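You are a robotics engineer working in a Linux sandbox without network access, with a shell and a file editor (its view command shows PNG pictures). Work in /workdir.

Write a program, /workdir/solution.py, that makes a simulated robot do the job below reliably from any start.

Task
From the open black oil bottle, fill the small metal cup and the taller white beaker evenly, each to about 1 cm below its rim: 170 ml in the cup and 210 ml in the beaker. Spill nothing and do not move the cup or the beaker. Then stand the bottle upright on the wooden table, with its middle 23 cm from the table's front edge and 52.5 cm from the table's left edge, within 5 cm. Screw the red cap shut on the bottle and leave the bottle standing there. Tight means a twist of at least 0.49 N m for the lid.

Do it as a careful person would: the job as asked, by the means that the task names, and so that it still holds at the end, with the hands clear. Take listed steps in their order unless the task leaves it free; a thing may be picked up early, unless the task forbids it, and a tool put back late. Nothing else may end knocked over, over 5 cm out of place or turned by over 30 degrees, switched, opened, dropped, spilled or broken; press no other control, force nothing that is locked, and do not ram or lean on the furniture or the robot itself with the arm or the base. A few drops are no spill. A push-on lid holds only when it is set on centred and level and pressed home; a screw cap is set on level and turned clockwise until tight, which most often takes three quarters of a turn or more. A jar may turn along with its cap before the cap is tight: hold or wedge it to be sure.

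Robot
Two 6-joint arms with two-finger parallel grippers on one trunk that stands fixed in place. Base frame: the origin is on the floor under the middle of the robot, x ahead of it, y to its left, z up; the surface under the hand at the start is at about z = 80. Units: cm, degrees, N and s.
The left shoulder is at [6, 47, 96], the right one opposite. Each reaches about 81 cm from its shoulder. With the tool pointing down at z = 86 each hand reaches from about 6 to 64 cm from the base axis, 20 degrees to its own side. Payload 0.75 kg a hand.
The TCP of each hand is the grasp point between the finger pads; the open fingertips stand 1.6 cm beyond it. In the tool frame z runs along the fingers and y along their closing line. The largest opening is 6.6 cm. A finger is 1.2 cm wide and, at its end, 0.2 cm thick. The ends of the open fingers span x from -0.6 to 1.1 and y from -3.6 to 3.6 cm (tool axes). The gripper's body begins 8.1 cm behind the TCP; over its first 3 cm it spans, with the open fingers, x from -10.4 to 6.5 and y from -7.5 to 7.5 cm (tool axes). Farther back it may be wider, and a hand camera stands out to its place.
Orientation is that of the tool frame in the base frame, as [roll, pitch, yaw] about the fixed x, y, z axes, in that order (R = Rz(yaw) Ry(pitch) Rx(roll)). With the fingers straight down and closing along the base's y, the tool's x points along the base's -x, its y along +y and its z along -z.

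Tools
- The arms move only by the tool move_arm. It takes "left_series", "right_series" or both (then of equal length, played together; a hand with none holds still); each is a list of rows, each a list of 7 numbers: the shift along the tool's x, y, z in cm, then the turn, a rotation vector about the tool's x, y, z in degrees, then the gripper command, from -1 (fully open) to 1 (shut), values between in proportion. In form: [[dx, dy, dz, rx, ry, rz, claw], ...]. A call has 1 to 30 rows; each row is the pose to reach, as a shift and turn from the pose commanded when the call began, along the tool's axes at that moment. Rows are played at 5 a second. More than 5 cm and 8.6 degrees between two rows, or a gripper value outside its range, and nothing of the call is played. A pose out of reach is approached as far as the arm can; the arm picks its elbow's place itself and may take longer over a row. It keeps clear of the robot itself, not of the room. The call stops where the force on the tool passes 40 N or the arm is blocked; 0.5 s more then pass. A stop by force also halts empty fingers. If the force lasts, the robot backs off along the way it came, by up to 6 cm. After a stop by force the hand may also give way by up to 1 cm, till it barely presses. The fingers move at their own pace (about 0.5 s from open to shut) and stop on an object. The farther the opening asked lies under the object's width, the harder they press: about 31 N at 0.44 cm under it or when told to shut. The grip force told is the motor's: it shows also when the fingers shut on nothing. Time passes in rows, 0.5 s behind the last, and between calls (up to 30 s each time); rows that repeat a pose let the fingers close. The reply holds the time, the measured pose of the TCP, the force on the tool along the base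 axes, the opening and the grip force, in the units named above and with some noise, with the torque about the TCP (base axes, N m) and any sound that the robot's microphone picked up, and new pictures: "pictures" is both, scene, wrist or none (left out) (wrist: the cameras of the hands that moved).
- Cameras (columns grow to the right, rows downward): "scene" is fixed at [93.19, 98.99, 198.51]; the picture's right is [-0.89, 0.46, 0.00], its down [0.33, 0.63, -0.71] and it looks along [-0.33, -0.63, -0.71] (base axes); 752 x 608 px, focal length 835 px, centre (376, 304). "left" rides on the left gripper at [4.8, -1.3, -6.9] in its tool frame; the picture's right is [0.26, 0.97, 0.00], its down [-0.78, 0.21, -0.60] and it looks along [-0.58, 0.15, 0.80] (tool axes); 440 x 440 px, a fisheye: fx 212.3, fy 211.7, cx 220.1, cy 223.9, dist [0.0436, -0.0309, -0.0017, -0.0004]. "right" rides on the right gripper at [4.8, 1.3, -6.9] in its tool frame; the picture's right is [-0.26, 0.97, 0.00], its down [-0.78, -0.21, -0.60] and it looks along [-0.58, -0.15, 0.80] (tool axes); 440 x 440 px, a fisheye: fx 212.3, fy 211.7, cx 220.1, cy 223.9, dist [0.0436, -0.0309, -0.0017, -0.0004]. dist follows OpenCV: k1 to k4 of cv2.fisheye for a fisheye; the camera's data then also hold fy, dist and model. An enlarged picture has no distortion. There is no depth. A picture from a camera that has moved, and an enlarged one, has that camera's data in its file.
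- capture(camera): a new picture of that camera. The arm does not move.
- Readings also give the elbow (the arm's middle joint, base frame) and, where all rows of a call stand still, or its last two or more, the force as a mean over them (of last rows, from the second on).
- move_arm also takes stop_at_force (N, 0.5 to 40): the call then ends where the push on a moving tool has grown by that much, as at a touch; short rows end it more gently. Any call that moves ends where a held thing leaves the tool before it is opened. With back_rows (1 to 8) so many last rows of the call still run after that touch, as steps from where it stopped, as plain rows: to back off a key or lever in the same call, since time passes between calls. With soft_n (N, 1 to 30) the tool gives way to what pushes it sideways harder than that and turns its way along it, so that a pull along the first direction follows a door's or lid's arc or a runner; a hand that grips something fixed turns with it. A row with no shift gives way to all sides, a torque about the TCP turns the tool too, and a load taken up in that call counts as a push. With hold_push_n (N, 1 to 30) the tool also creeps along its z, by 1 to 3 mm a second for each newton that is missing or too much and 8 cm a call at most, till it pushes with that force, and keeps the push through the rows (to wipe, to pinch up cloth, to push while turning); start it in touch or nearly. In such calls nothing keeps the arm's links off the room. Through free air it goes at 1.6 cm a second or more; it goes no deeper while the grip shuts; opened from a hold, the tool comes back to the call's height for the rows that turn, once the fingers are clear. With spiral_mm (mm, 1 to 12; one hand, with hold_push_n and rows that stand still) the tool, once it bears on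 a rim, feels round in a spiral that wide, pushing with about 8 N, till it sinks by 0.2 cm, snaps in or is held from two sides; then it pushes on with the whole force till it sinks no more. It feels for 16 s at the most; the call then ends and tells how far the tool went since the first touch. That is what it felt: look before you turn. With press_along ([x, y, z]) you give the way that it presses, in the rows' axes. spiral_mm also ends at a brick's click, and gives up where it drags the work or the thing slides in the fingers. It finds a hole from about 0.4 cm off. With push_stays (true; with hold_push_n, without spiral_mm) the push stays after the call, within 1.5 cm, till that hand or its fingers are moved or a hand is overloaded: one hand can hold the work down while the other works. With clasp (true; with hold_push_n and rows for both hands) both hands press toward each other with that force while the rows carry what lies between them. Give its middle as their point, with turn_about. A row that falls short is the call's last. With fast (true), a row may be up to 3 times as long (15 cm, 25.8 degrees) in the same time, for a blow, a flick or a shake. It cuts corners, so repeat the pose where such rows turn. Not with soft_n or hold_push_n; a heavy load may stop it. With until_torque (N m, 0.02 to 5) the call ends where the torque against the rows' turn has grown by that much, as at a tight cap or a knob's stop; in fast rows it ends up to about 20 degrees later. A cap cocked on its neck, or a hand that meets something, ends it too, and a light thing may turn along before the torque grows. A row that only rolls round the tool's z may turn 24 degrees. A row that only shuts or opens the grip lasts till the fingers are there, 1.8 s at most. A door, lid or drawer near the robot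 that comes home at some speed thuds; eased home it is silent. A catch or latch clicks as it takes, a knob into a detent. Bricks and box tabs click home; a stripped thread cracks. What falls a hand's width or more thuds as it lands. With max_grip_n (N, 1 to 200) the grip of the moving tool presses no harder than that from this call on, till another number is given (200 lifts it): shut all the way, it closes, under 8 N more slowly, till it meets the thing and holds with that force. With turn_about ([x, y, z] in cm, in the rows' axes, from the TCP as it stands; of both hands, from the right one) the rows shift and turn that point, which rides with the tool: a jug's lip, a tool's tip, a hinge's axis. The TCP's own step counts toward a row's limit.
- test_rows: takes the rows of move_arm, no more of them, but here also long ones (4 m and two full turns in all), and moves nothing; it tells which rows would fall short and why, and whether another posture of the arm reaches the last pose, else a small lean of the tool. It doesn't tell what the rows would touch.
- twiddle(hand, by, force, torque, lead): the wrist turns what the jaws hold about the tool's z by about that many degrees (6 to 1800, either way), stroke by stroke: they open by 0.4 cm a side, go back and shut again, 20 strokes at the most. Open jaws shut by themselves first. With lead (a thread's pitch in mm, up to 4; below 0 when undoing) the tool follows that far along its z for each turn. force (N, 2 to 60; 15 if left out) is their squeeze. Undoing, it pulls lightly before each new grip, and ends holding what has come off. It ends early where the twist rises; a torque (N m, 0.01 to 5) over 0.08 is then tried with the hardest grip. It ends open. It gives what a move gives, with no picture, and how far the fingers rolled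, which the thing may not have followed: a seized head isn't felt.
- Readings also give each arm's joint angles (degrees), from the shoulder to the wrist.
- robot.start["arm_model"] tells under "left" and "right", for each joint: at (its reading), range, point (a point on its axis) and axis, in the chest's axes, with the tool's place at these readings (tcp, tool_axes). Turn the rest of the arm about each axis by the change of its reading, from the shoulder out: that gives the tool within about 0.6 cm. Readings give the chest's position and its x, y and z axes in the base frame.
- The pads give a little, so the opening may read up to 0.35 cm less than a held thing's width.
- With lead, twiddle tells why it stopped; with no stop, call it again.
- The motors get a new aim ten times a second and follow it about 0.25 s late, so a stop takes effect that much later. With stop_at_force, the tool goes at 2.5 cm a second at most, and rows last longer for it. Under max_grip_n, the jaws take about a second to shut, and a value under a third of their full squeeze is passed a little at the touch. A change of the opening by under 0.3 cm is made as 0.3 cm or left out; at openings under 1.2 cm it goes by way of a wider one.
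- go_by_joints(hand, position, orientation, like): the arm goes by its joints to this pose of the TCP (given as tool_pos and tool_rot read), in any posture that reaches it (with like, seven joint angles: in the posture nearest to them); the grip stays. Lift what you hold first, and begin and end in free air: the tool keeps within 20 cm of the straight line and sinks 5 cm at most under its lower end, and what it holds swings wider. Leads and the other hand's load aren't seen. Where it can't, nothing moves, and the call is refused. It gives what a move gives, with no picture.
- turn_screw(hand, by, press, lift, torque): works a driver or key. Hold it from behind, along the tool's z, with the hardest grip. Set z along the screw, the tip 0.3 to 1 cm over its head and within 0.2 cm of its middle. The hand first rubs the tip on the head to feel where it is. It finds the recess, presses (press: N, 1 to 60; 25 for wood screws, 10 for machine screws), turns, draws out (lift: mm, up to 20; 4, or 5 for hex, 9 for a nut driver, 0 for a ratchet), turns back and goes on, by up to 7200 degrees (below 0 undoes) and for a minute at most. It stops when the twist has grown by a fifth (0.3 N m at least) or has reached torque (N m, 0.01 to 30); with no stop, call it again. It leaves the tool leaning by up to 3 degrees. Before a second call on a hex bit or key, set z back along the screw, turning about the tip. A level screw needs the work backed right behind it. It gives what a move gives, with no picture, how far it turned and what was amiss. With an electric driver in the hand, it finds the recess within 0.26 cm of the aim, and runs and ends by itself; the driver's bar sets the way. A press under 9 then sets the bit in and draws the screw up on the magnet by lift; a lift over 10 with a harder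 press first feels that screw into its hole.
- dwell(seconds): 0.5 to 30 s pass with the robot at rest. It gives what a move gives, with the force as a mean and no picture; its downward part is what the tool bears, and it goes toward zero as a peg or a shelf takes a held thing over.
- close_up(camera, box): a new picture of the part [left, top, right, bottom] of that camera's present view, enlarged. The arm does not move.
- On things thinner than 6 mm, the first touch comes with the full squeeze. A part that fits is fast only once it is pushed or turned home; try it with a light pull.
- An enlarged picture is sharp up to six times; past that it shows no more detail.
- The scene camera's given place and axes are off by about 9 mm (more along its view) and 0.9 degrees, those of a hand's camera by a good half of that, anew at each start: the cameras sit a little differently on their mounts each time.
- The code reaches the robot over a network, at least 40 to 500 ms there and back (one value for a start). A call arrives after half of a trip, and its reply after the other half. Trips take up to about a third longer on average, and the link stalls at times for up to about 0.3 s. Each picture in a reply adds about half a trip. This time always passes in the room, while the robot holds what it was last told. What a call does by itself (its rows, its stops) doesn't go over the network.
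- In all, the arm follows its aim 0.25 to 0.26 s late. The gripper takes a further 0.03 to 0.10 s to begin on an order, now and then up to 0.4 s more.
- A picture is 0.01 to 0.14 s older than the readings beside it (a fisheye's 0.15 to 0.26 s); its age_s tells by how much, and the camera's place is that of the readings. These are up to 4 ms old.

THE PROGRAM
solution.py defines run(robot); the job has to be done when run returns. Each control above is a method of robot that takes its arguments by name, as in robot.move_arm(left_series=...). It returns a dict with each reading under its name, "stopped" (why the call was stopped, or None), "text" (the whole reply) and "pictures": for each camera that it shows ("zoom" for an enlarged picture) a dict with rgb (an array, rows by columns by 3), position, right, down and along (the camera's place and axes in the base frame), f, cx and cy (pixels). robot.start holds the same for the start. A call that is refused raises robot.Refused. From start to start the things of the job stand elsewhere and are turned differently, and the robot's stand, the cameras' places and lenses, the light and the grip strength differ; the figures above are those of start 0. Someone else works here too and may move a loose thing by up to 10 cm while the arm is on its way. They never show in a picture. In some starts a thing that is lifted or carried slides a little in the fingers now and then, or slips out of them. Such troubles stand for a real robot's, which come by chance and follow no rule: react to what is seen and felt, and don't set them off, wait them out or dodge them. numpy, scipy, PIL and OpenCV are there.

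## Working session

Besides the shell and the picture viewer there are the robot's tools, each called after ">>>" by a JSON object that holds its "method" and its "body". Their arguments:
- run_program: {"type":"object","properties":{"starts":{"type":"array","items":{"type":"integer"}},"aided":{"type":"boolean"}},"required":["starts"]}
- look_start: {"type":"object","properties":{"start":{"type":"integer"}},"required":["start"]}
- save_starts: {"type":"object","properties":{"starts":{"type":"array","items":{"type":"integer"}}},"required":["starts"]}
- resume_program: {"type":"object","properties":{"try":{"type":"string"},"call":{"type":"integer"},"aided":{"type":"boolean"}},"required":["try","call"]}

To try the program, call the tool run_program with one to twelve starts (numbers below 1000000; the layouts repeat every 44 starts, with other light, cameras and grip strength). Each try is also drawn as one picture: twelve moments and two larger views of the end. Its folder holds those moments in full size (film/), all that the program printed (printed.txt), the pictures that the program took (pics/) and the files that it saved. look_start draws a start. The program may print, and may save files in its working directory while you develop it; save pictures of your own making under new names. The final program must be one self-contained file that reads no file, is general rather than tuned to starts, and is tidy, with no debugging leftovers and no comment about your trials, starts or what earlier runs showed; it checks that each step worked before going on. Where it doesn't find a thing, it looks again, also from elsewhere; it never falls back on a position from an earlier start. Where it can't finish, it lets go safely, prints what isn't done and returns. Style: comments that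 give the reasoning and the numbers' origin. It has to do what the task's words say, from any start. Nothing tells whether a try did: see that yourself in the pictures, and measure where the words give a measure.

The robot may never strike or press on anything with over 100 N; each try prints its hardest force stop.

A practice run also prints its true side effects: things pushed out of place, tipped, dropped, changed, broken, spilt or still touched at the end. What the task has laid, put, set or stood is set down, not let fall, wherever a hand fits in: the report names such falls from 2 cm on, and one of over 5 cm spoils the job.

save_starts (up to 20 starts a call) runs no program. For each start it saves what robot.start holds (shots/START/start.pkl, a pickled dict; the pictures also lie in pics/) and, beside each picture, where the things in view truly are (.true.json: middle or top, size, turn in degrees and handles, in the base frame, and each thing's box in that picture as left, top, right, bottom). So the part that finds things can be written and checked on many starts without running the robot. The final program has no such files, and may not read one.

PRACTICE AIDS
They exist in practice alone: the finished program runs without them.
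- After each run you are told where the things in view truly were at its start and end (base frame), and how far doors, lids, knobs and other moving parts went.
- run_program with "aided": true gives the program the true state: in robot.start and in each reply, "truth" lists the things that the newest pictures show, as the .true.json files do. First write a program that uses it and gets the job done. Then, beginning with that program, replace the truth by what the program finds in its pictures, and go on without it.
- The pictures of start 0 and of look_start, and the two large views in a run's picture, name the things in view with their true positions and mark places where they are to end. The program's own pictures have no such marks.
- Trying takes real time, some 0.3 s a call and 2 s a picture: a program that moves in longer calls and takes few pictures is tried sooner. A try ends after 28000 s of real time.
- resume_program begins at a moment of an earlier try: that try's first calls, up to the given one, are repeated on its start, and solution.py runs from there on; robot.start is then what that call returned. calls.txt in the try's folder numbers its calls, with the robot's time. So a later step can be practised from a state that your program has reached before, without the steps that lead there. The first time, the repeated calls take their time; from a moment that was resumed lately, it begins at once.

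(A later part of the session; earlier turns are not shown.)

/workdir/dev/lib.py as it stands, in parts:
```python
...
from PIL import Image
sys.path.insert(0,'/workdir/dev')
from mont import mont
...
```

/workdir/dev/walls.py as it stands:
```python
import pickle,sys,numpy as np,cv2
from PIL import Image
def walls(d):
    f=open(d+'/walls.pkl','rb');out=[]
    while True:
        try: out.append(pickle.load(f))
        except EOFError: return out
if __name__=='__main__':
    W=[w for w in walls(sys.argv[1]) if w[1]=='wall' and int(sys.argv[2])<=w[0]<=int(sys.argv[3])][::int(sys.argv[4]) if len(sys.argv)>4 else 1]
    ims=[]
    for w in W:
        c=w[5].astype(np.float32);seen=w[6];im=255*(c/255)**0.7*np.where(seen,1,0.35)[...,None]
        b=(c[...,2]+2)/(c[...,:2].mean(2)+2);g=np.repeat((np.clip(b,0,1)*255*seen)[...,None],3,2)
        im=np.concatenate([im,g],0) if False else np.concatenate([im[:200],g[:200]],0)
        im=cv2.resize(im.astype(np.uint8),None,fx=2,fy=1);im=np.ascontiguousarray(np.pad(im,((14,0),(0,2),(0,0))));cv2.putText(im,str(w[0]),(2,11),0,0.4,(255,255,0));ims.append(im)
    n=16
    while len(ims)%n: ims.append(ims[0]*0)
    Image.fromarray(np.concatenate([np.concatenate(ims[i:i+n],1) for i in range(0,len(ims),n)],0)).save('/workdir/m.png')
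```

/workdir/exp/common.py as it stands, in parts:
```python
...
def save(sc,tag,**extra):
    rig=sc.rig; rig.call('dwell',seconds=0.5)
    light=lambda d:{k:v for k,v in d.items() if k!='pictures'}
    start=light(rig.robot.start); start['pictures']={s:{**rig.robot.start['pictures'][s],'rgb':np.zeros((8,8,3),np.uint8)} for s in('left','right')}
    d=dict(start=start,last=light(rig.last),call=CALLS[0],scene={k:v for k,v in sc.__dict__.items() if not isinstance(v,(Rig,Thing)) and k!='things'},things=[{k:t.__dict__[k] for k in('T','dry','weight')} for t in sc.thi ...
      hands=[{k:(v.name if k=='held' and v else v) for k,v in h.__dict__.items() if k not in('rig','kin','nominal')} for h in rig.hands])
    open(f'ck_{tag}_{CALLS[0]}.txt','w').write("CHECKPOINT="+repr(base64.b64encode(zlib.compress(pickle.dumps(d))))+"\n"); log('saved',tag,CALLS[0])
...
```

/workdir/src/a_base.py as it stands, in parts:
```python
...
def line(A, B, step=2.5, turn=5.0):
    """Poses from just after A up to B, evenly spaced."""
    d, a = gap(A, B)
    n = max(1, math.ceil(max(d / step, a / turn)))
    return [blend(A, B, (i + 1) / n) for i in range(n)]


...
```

View /workdir/m.png

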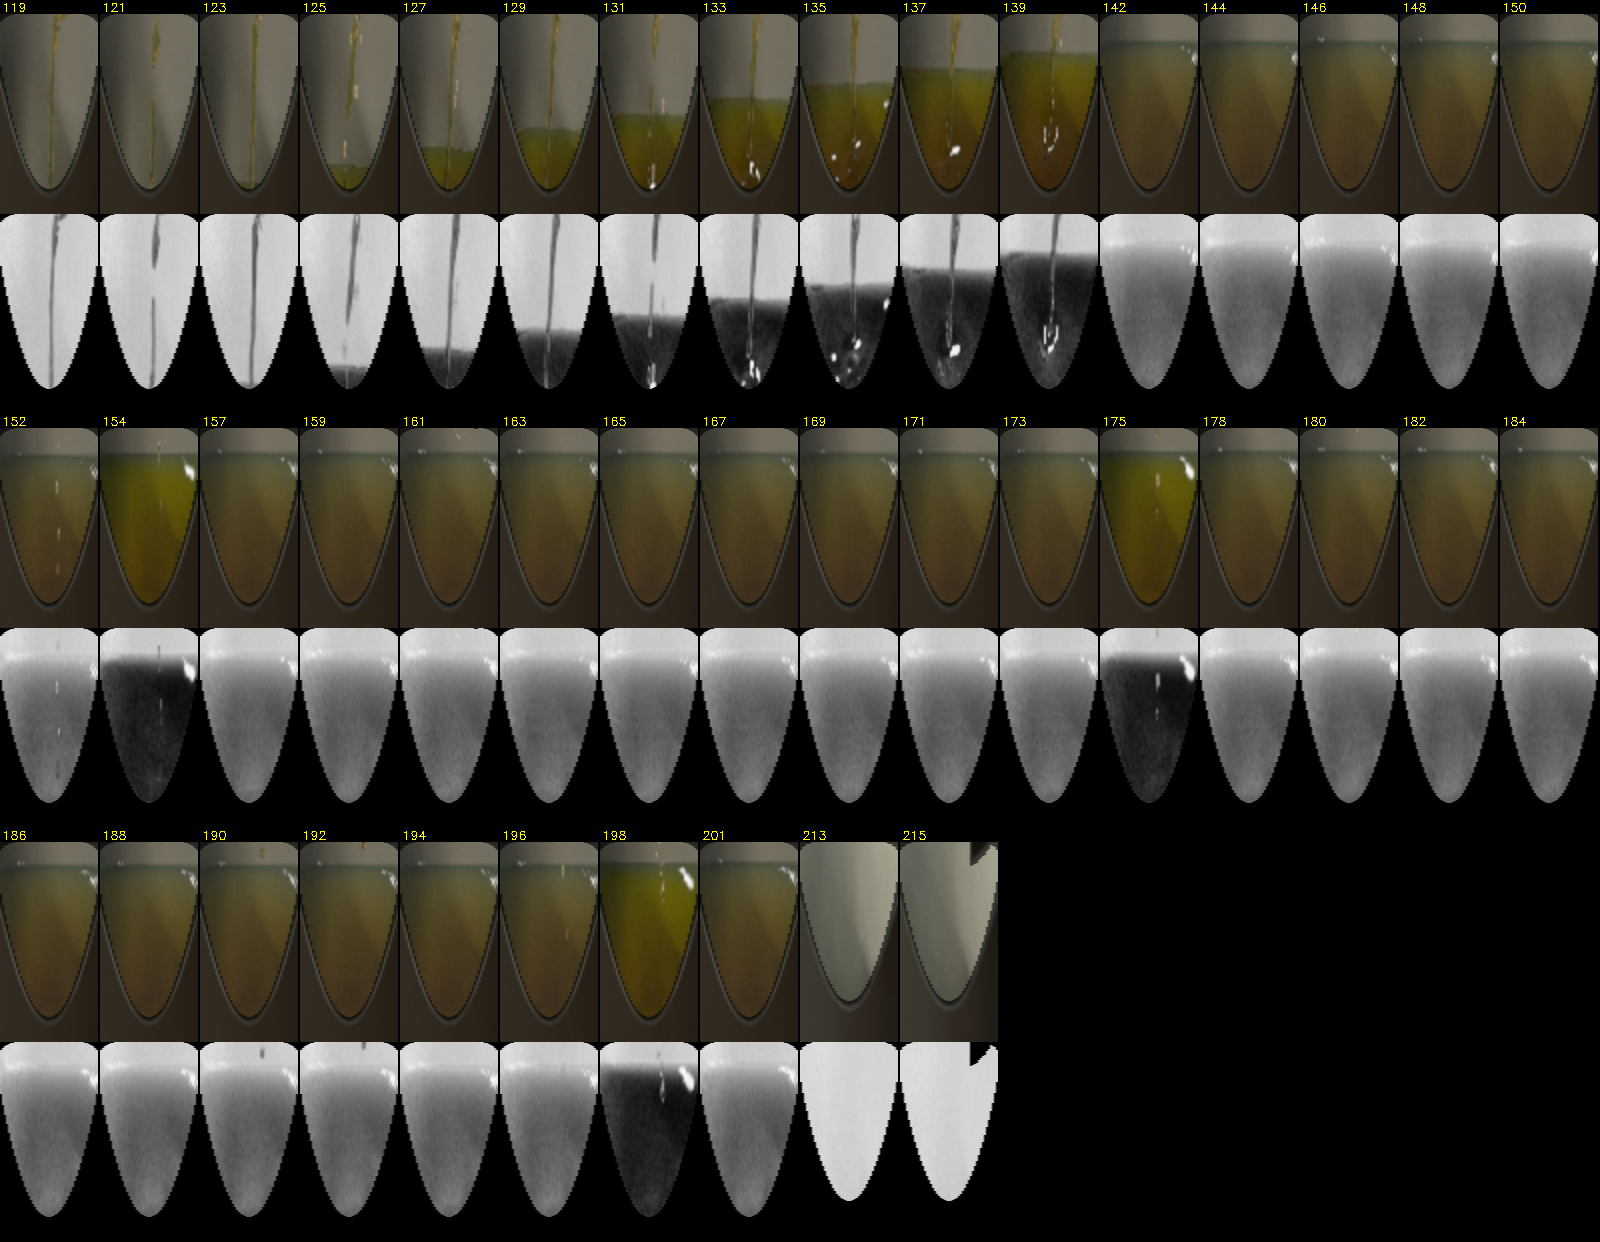

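```bash
cd /workdir && cat > dev/prof.py <<'EOF'
import sys;sys.path.insert(0,'/workdir/dev')
from walls import *
W={w[0]:w for w in walls(sys.argv[1]) if w[1]=='wall'}
ims=[]
for k in eval(sys.argv[2]):
    _,_,name,cam,z,c,seen=W[k];c=c.astype(np.float32)
    p=np.array([np.median(c[i][seen[i]],0) if seen[i].sum()>3 else [0,0,0] for i in range(len(z))])
    im=np.full((330,400,3),255,np.uint8)
    for d in np.arange(0,4.1,0.5): cv2.line(im,(int(d*100),0),(int(d*100),330),(220,220,220))
    for ch,col in enumerate([(255,0,0),(0,160,0),(0,0,255)]):
        cv2.polylines(im,[np.int32(np.c_[(z[0]+0.2-z)*100,320-p[:,ch]*1.7])],False,col,1,cv2.LINE_AA)
    cv2.putText(im,f'{k} {name}',(200,14),0,0.5,(0,0,0));ims.append(im)
while len(ims)%4: ims.append(ims[0]*0)
Image.fromarray(np.concatenate([np.concatenate(ims[i:i+4],1) for i in range(0,len(ims),4)],0)).save('/workdir/m.png')
EOF
python3 dev/prof.py runs/021_start0 '[119,133,139,142,154,157,198,201,215,261,271,274,290,293,338,341]'; ls runs/021_start0/pics | grep -E "^(19[5-9]|20[0-9]|33[5-9]|34[0-9])_zoom.png" | head; ls runs/021_start0/pics | tail -3
```

```text
197_zoom.png
199_zoom.png
201_zoom.png
204_zoom.png
207_zoom.png
209_zoom.png
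336_zoom.png
338_zoom.png
340_zoom.png
342_zoom.png
430_zoom.png
476_scene.json
476_scene.png
```

View /workdir/m.png

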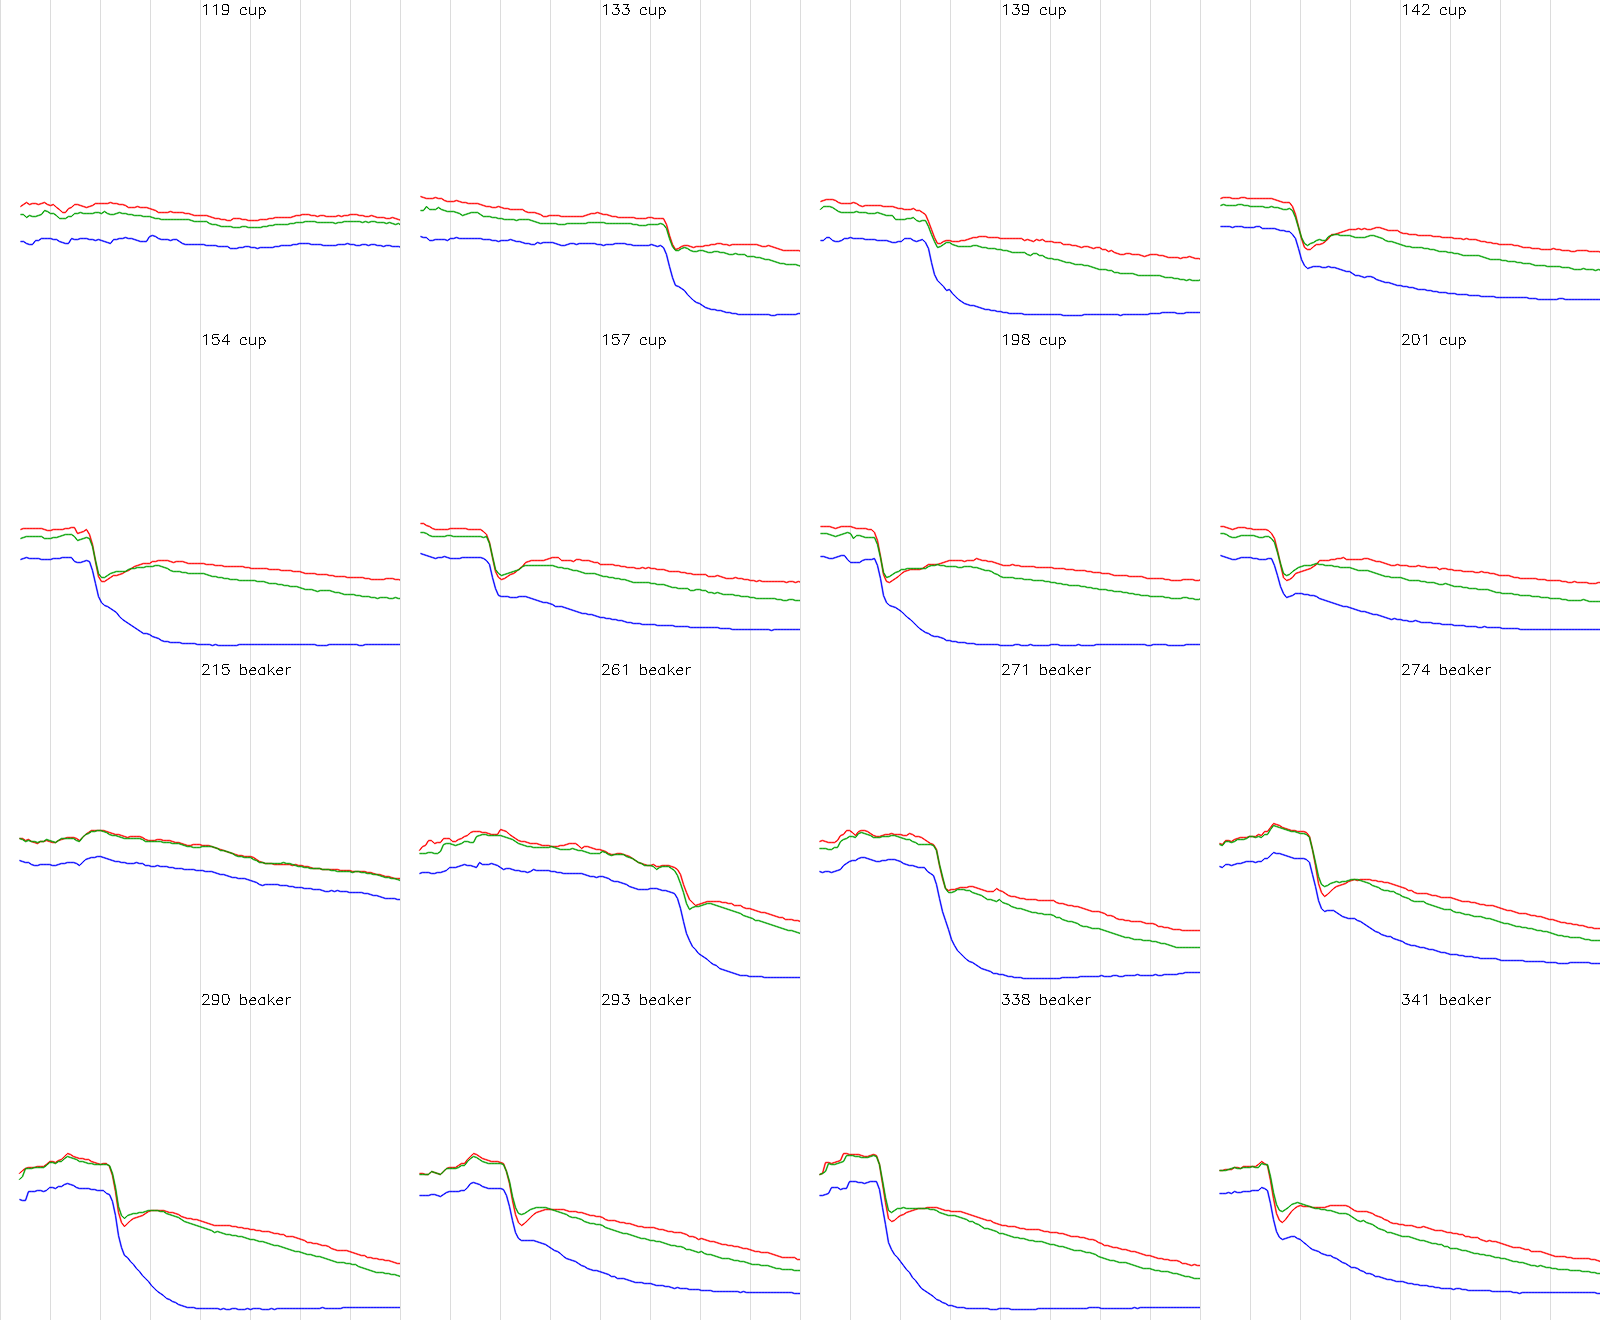

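```bash
cd /workdir && cat build.sh && wc -l src/*.py exp/common.py && cat src/a_base.py src/b_arm.py src/c_view.py
```

```text
#!/bin/bash
# usage: build.sh main.py [modules...]  -> solution.py
cd /workdir
cat src/[a-y]_*.py "$@" > solution.py
python3 -m py_compile solution.py && wc -l solution.py
   114 src/a_base.py
   114 src/b_arm.py
    66 src/c_view.py
   162 src/d_shape.py
   153 src/e_fit.py
    73 src/f_things.py
   232 src/g_hand.py
   129 src/h_find.py
   187 src/i_scene.py
   129 src/j_plan.py
   261 src/k_choose.py
   250 src/l_work.py
   184 src/m_pour.py
   158 src/n_cap.py
    21 src/z_run.py
    69 exp/common.py
  2302 total
import copy
import math

import cv2
import numpy as np
from scipy import ndimage
from scipy.optimize import least_squares
from scipy.sparse.csgraph import dijkstra
from scipy.spatial.distance import cdist
from scipy.spatial.transform import Rotation

UP = np.array([0.0, 0.0, 1.0])


class Unfinished(Exception):
    """A step can't be done; the text says why."""


class Setback(Exception):
    """Something is not as planned; the step may be planned and tried anew."""


# ---------------------------------------------------------------------------------------------
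# Geometry. A pose is a 4 x 4 matrix; lengths are in cm and angles in degrees.
# ---------------------------------------------------------------------------------------------

def unit(v):
    v = np.asarray(v, float)
    return v / np.linalg.norm(v, axis=-1, keepdims=True)


def rot_y(a):
    c, s = math.cos(math.radians(a)), math.sin(math.radians(a))
    return np.array([[c, 0.0, s], [0.0, 1.0, 0.0], [-s, 0.0, c]])


def rot_z(a):
    c, s = math.cos(math.radians(a)), math.sin(math.radians(a))
    return np.array([[c, -s, 0.0], [s, c, 0.0], [0.0, 0.0, 1.0]])


def rot_vec(v):
    return cv2.Rodrigues(np.radians(np.asarray(v, float)))[0]


def vec_of(R):
    return Rotation.from_matrix(R).as_rotvec(degrees=True)


def heading(a):
    return rot_z(a)[:, 0]


def azimuth(v):
    return math.degrees(math.atan2(v[1], v[0]))


def wrap(a, period=360.0):
    return (a + period / 2) % period - period / 2


def angle_between(a, b):
    return math.degrees(math.acos(np.clip(unit(a) @ unit(b), -1.0, 1.0)))


def pose(R=None, p=(0.0, 0.0, 0.0)):
    T = np.eye(4)
    if R is not None:
        T[:3, :3] = R
    T[:3, 3] = p
    return T


def inverse(T):
    return pose(T[:3, :3].T, -T[:3, :3].T @ T[:3, 3])


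def apply(T, points):
    return np.asarray(points, float) @ T[:3, :3].T + T[:3, 3]


def shifted(T, d):
    return pose(T[:3, :3], T[:3, 3] + d)


def turned(T, v, about):
    """T turned by the rotation vector v (base axes) about a point."""
    R = rot_vec(v)
    return pose(R @ T[:3, :3], about + R @ (T[:3, 3] - about))


def gap(A, B):
    """Distance and angle between two poses."""
    cos = (np.trace(A[:3, :3].T @ B[:3, :3]) - 1) / 2
    return np.linalg.norm(A[:3, 3] - B[:3, 3]), math.degrees(math.acos(np.clip(cos, -1, 1)))


def blend(A, B, t):
    R = A[:3, :3] @ rot_vec(t * vec_of(A[:3, :3].T @ B[:3, :3]))
    return pose(R, (1 - t) * A[:3, 3] + t * B[:3, 3])


def line(A, B, step=2.5, turn=5.0):
    """Poses from just after A up to B, evenly spaced."""
    d, a = gap(A, B)
    n = max(1, math.ceil(max(d / step, a / turn)))
    return [blend(A, B, (i + 1) / n) for i in range(n)]


def tool_axes(az, pitch, roll=0.0):
    """Fingers toward azimuth az, pitched down by pitch; at roll 0 the hand's camera is below."""
    return rot_z(az) @ rot_y(90.0 + pitch) @ rot_z(roll)


# ---------------------------------------------------------------------------------------------
# The arms
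# ---------------------------------------------------------------------------------------------

JOINTS = [0, 1, 3, 4, 5, 6]     # the third of the seven joints in the readings is a dummy
OPEN, SHUT = -1.0, 1.0
FULL_OPENING = 6.6
# Half width of each joint's friction band: a joint stays put until its command is this far off.
FRICTION = np.array([0.16, 0.94, 0.42, 0.15, 0.25, 0.17])


class Kinematics:
    """Closed-form model of one arm (waist, shoulder, elbow, three wrist axes through a point)."""

    def __init__(self, start, side):
        m = start["arm_model"][side]
        chest = np.array(start["chest position"])
        pts = np.array(m["point"]) + chest
        self.sign = m["axis"][0][2]                     # the left arm's readings are mirrored
        self.shoulder = pts[1]
        self.upper = np.linalg.norm(pts[3] - pts[1])
        self.fore = np.linalg.norm(pts[5] - pts[3])
        self.hand = np.linalg.norm(np.array(m["tcp"]) + chest - pts[5])
        upper = rot_z(-self.sign * m["at"][0]) @ (pts[3] - pts[1])
        self.bend = math.degrees(math.atan2(upper[0], upper[2])) - m["at"][1]
        self.low, self.high = np.array(m["range"])[JOINTS].T

    def moved(self, offset, shift):
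        """This arm with its joints' zeros off by offset and its base by shift."""
        kin = copy.copy(self)
        kin.shoulder, kin.low, kin.high = self.shoulder + shift, self.low + offset, self.high + offset
        return kin

    def chain(self, q):
        """Elbow, wrist and tool pose at the joint angles q."""
        waist = rot_z(self.sign * q[0])
        elbow = self.shoulder + self.upper * (waist @ rot_y(q[1] + self.bend))[:, 2]
        fore = waist @ rot_y(q[1] + q[2])
        wrist = elbow + self.fore * fore[:, 2]
        R = fore @ rot_z(self.sign * q[3]) @ rot_y(q[4]) @ rot_z(self.sign * q[5])
        return elbow, wrist, pose(R, wrist + self.hand * R[:, 2])

    def solve(self, T):
        """Both wrist solutions for a pose, elbow up; joint ranges are not applied."""
        w = T[:3, 3] - self.hand * T[:3, 2] - self.shoulder
        d = math.sqrt(w @ w)
        if not 12.0 < d < self.upper + self.fore - 0.05:
            return []
        az = azimuth(w)
        lean = math.degrees(math.atan2(math.hypot(w[0], w[1]), w[2]))
        a = math.degrees(math.acos((self.upper ** 2 + d * d - self.fore ** 2) / (2 * self.upper * d)))
        b = math.degrees(math.acos((self.fore ** 2 + d * d - self.upper ** 2) / (2 * self.fore * d)))
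        q1 = lean - a - self.bend
        M = (rot_z(az) @ rot_y(lean + b)).T @ T[:3, :3]
        pitch = math.degrees(math.acos(max(-1.0, min(1.0, M[2, 2]))))
        r1 = math.degrees(math.atan2(M[1, 2], M[0, 2]))
        r2 = math.degrees(math.atan2(M[2, 1], -M[2, 0]))
        s = self.sign
        return [np.array([s * az, q1, lean + b - q1, wrap(s * (r1 + f)), k * pitch, wrap(s * (r2 + f))])
                for k, f in ((1, 0.0), (-1, 180.0))]

    def margin(self, q):
        """Degrees to the nearest joint stop, to the stretched elbow or to the straight wrist."""
        return min((q - self.low).min(), (self.high - q).min(), q[2] - self.bend - 8.0,
                   abs(q[4]) - 8.0)

    def follow(self, q, poses):
        """Joint angles along a path of poses that begins near q, or None where it breaks."""
        out = []
        for T in poses:
            near = [s for s in self.solve(T) if s[4] * q[4] > 0]
            if not near:
                return None
            nxt = q + wrap(near[0] - q)
            if np.abs(nxt - q).max() > 45.0:
                return None
            out.append(nxt)
            q = nxt
        return out


# One sigma of the six joint offsets (degrees), and of the arm's place in the scene camera's frame (cm).
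ERROR_SPREAD = np.array([1.2, 1.2, 1.2, 2.5, 1.5, 2.5, 1.5, 1.5, 0.6])

# The gripper as balls (x, y, z, radius in tool axes): wrist and motor, the fingers' rails, the
# camera, and the block opposite the camera. Their bounds are those given for the gripper's body.
GRIPPER_BALLS = np.array(
    [[0, 0, -20, 4.5], [0, 0, -16, 4.2], [0, 0, -12, 4.0]]
    + [[x, y, -9.6, 2.2] for x in (-1.5, 1.5) for y in (-5.6, -2.8, 0.0, 2.8, 5.6)]
    + [[4.6, 0, -8.8, 2.4], [4.2, 0, -12, 2.4], [-5, 0, -12, 3.0], [-7.8, 0, -10.5, 3.2], [-8.2, 0, -13.5, 3.2]])
# One finger, with y from its pad.
FINGER_BALLS = np.array([[0.3, 0.2, 1.1, 0.6], [0.3, 0.45, -0.3, 0.8], [0.2, 0.9, -2.0, 1.2],
                         [0.9, 1.6, -4.3, 1.6], [-0.9, 1.5, -4.5, 1.5], [1.0, 1.8, -6.5, 1.9],
                         [-1.0, 1.8, -6.5, 1.9]])


def hand_balls(opening):
    finger = FINGER_BALLS + [0, opening / 2, 0, 0]
    return np.concatenate([GRIPPER_BALLS, finger, finger * [1, -1, 1, 1]])


def placed(T, balls):
    return np.column_stack([apply(T, balls[:, :3]), balls[:, 3]])


def body_balls(kin, q, opening):
    """The whole arm as balls in the base frame: five each for upper arm and forearm, then the hand."""
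    elbow, wrist, T = kin.chain(q)
    t = np.linspace(0.0, 0.8, 5)[:, None]
    links = np.concatenate([kin.shoulder + t * (elbow - kin.shoulder), elbow + t * (wrist - elbow)])
    return np.concatenate([np.column_stack([links, [5.5, 5, 5, 5, 5.5, 6, 5.5, 4.5, 4.5, 4.5]]),
                           placed(T, hand_balls(opening))])


# ---------------------------------------------------------------------------------------------
# Pictures
# ---------------------------------------------------------------------------------------------

class View:
    """A picture with its camera. T is the camera's pose (x right, y down, z along the view)."""

    def __init__(self, data, camera):
        self.camera = camera
        self.rgb = np.asarray(data["rgb"])
        self.f = np.array([data["f"], data.get("fy", data["f"])], float)
        self.c = np.array([data["cx"], data["cy"]], float) - 0.5    # pixel middles are whole numbers
        self.dist = np.asarray(data["dist"]) if data.get("model") == "fisheye" else None
        u, _, vt = np.linalg.svd(np.array([data["right"], data["down"], data["along"]], float).T)
        self.given = pose(u @ vt, data["position"])
        self.T = self.given
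        self.pixels = self.rgb.astype(np.float32)
        self.hidden = np.zeros(self.rgb.shape[:2], np.uint8)
        if self.dist is not None:       # a fisheye's picture is round
            self.hidden[:] = 1
            cv2.circle(self.hidden, tuple(int(v) for v in self.c), int(1.06 * self.f[0]), 0, -1)
        self.maps = {}
        # The weakest edge that counts: a few times what the picture's grain alone gives.
        slope = ndimage.gaussian_filter(self.pixels.mean(2), 1.2, order=(0, 1))
        self.grain = max(1.0, 4.0 * float(np.percentile(np.abs(slope), 40)))

    def copy(self):
        """The same picture with its own mask of what is hidden."""
        view = copy.copy(self)
        view.hidden, view.maps = self.hidden.copy(), {}
        return view

    def usable(self, uv):
        """Whether these pixels lie in the picture and nothing known hides them."""
        h, w = self.hidden.shape
        u, v = np.rint(uv[..., 0]).astype(int), np.rint(uv[..., 1]).astype(int)
        inside = (u >= 3) & (u < w - 3) & (v >= 3) & (v < h - 3)
        return inside & (self.hidden[np.clip(v, 0, h - 1), np.clip(u, 0, w - 1)] == 0)

    def warp(self, t):
        k, s = self.dist, t * t
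        return t * (1 + s * (k[0] + s * (k[1] + s * (k[2] + s * k[3]))))

    def project(self, points, T=None):
        T = self.T if T is None else T
        p = (np.asarray(points, float) - T[:3, 3]) @ T[:3, :3]
        if self.dist is None:
            return self.c + self.f * p[..., :2] / np.maximum(p[..., 2:], 1e-3)
        r = np.maximum(np.linalg.norm(p[..., :2], axis=-1, keepdims=True), 1e-9)
        t = np.arctan2(r, p[..., 2:])
        return self.c + self.f * p[..., :2] / r * (self.warp(np.minimum(t, 1.4)) + np.maximum(t - 1.4, 0))

    def rays(self, uv):
        xy = (np.asarray(uv, float) - self.c) / self.f
        if self.dist is None:
            return unit(np.concatenate([xy, np.ones_like(xy[..., :1])], -1)) @ self.T[:3, :3].T
        r = np.maximum(np.linalg.norm(xy, axis=-1, keepdims=True), 1e-9)
        grid = np.linspace(0.0, 1.4, 400)
        t = np.interp(r, self.warp(grid), grid)
        return np.concatenate([xy / r * np.sin(t), np.cos(t)], -1) @ self.T[:3, :3].T

    def on_plane(self, uv, z):
        d = self.rays(uv)
        return self.T[:3, 3] + d * (z - self.T[2, 3]) / np.minimum(d[..., 2:], -1e-3)
```

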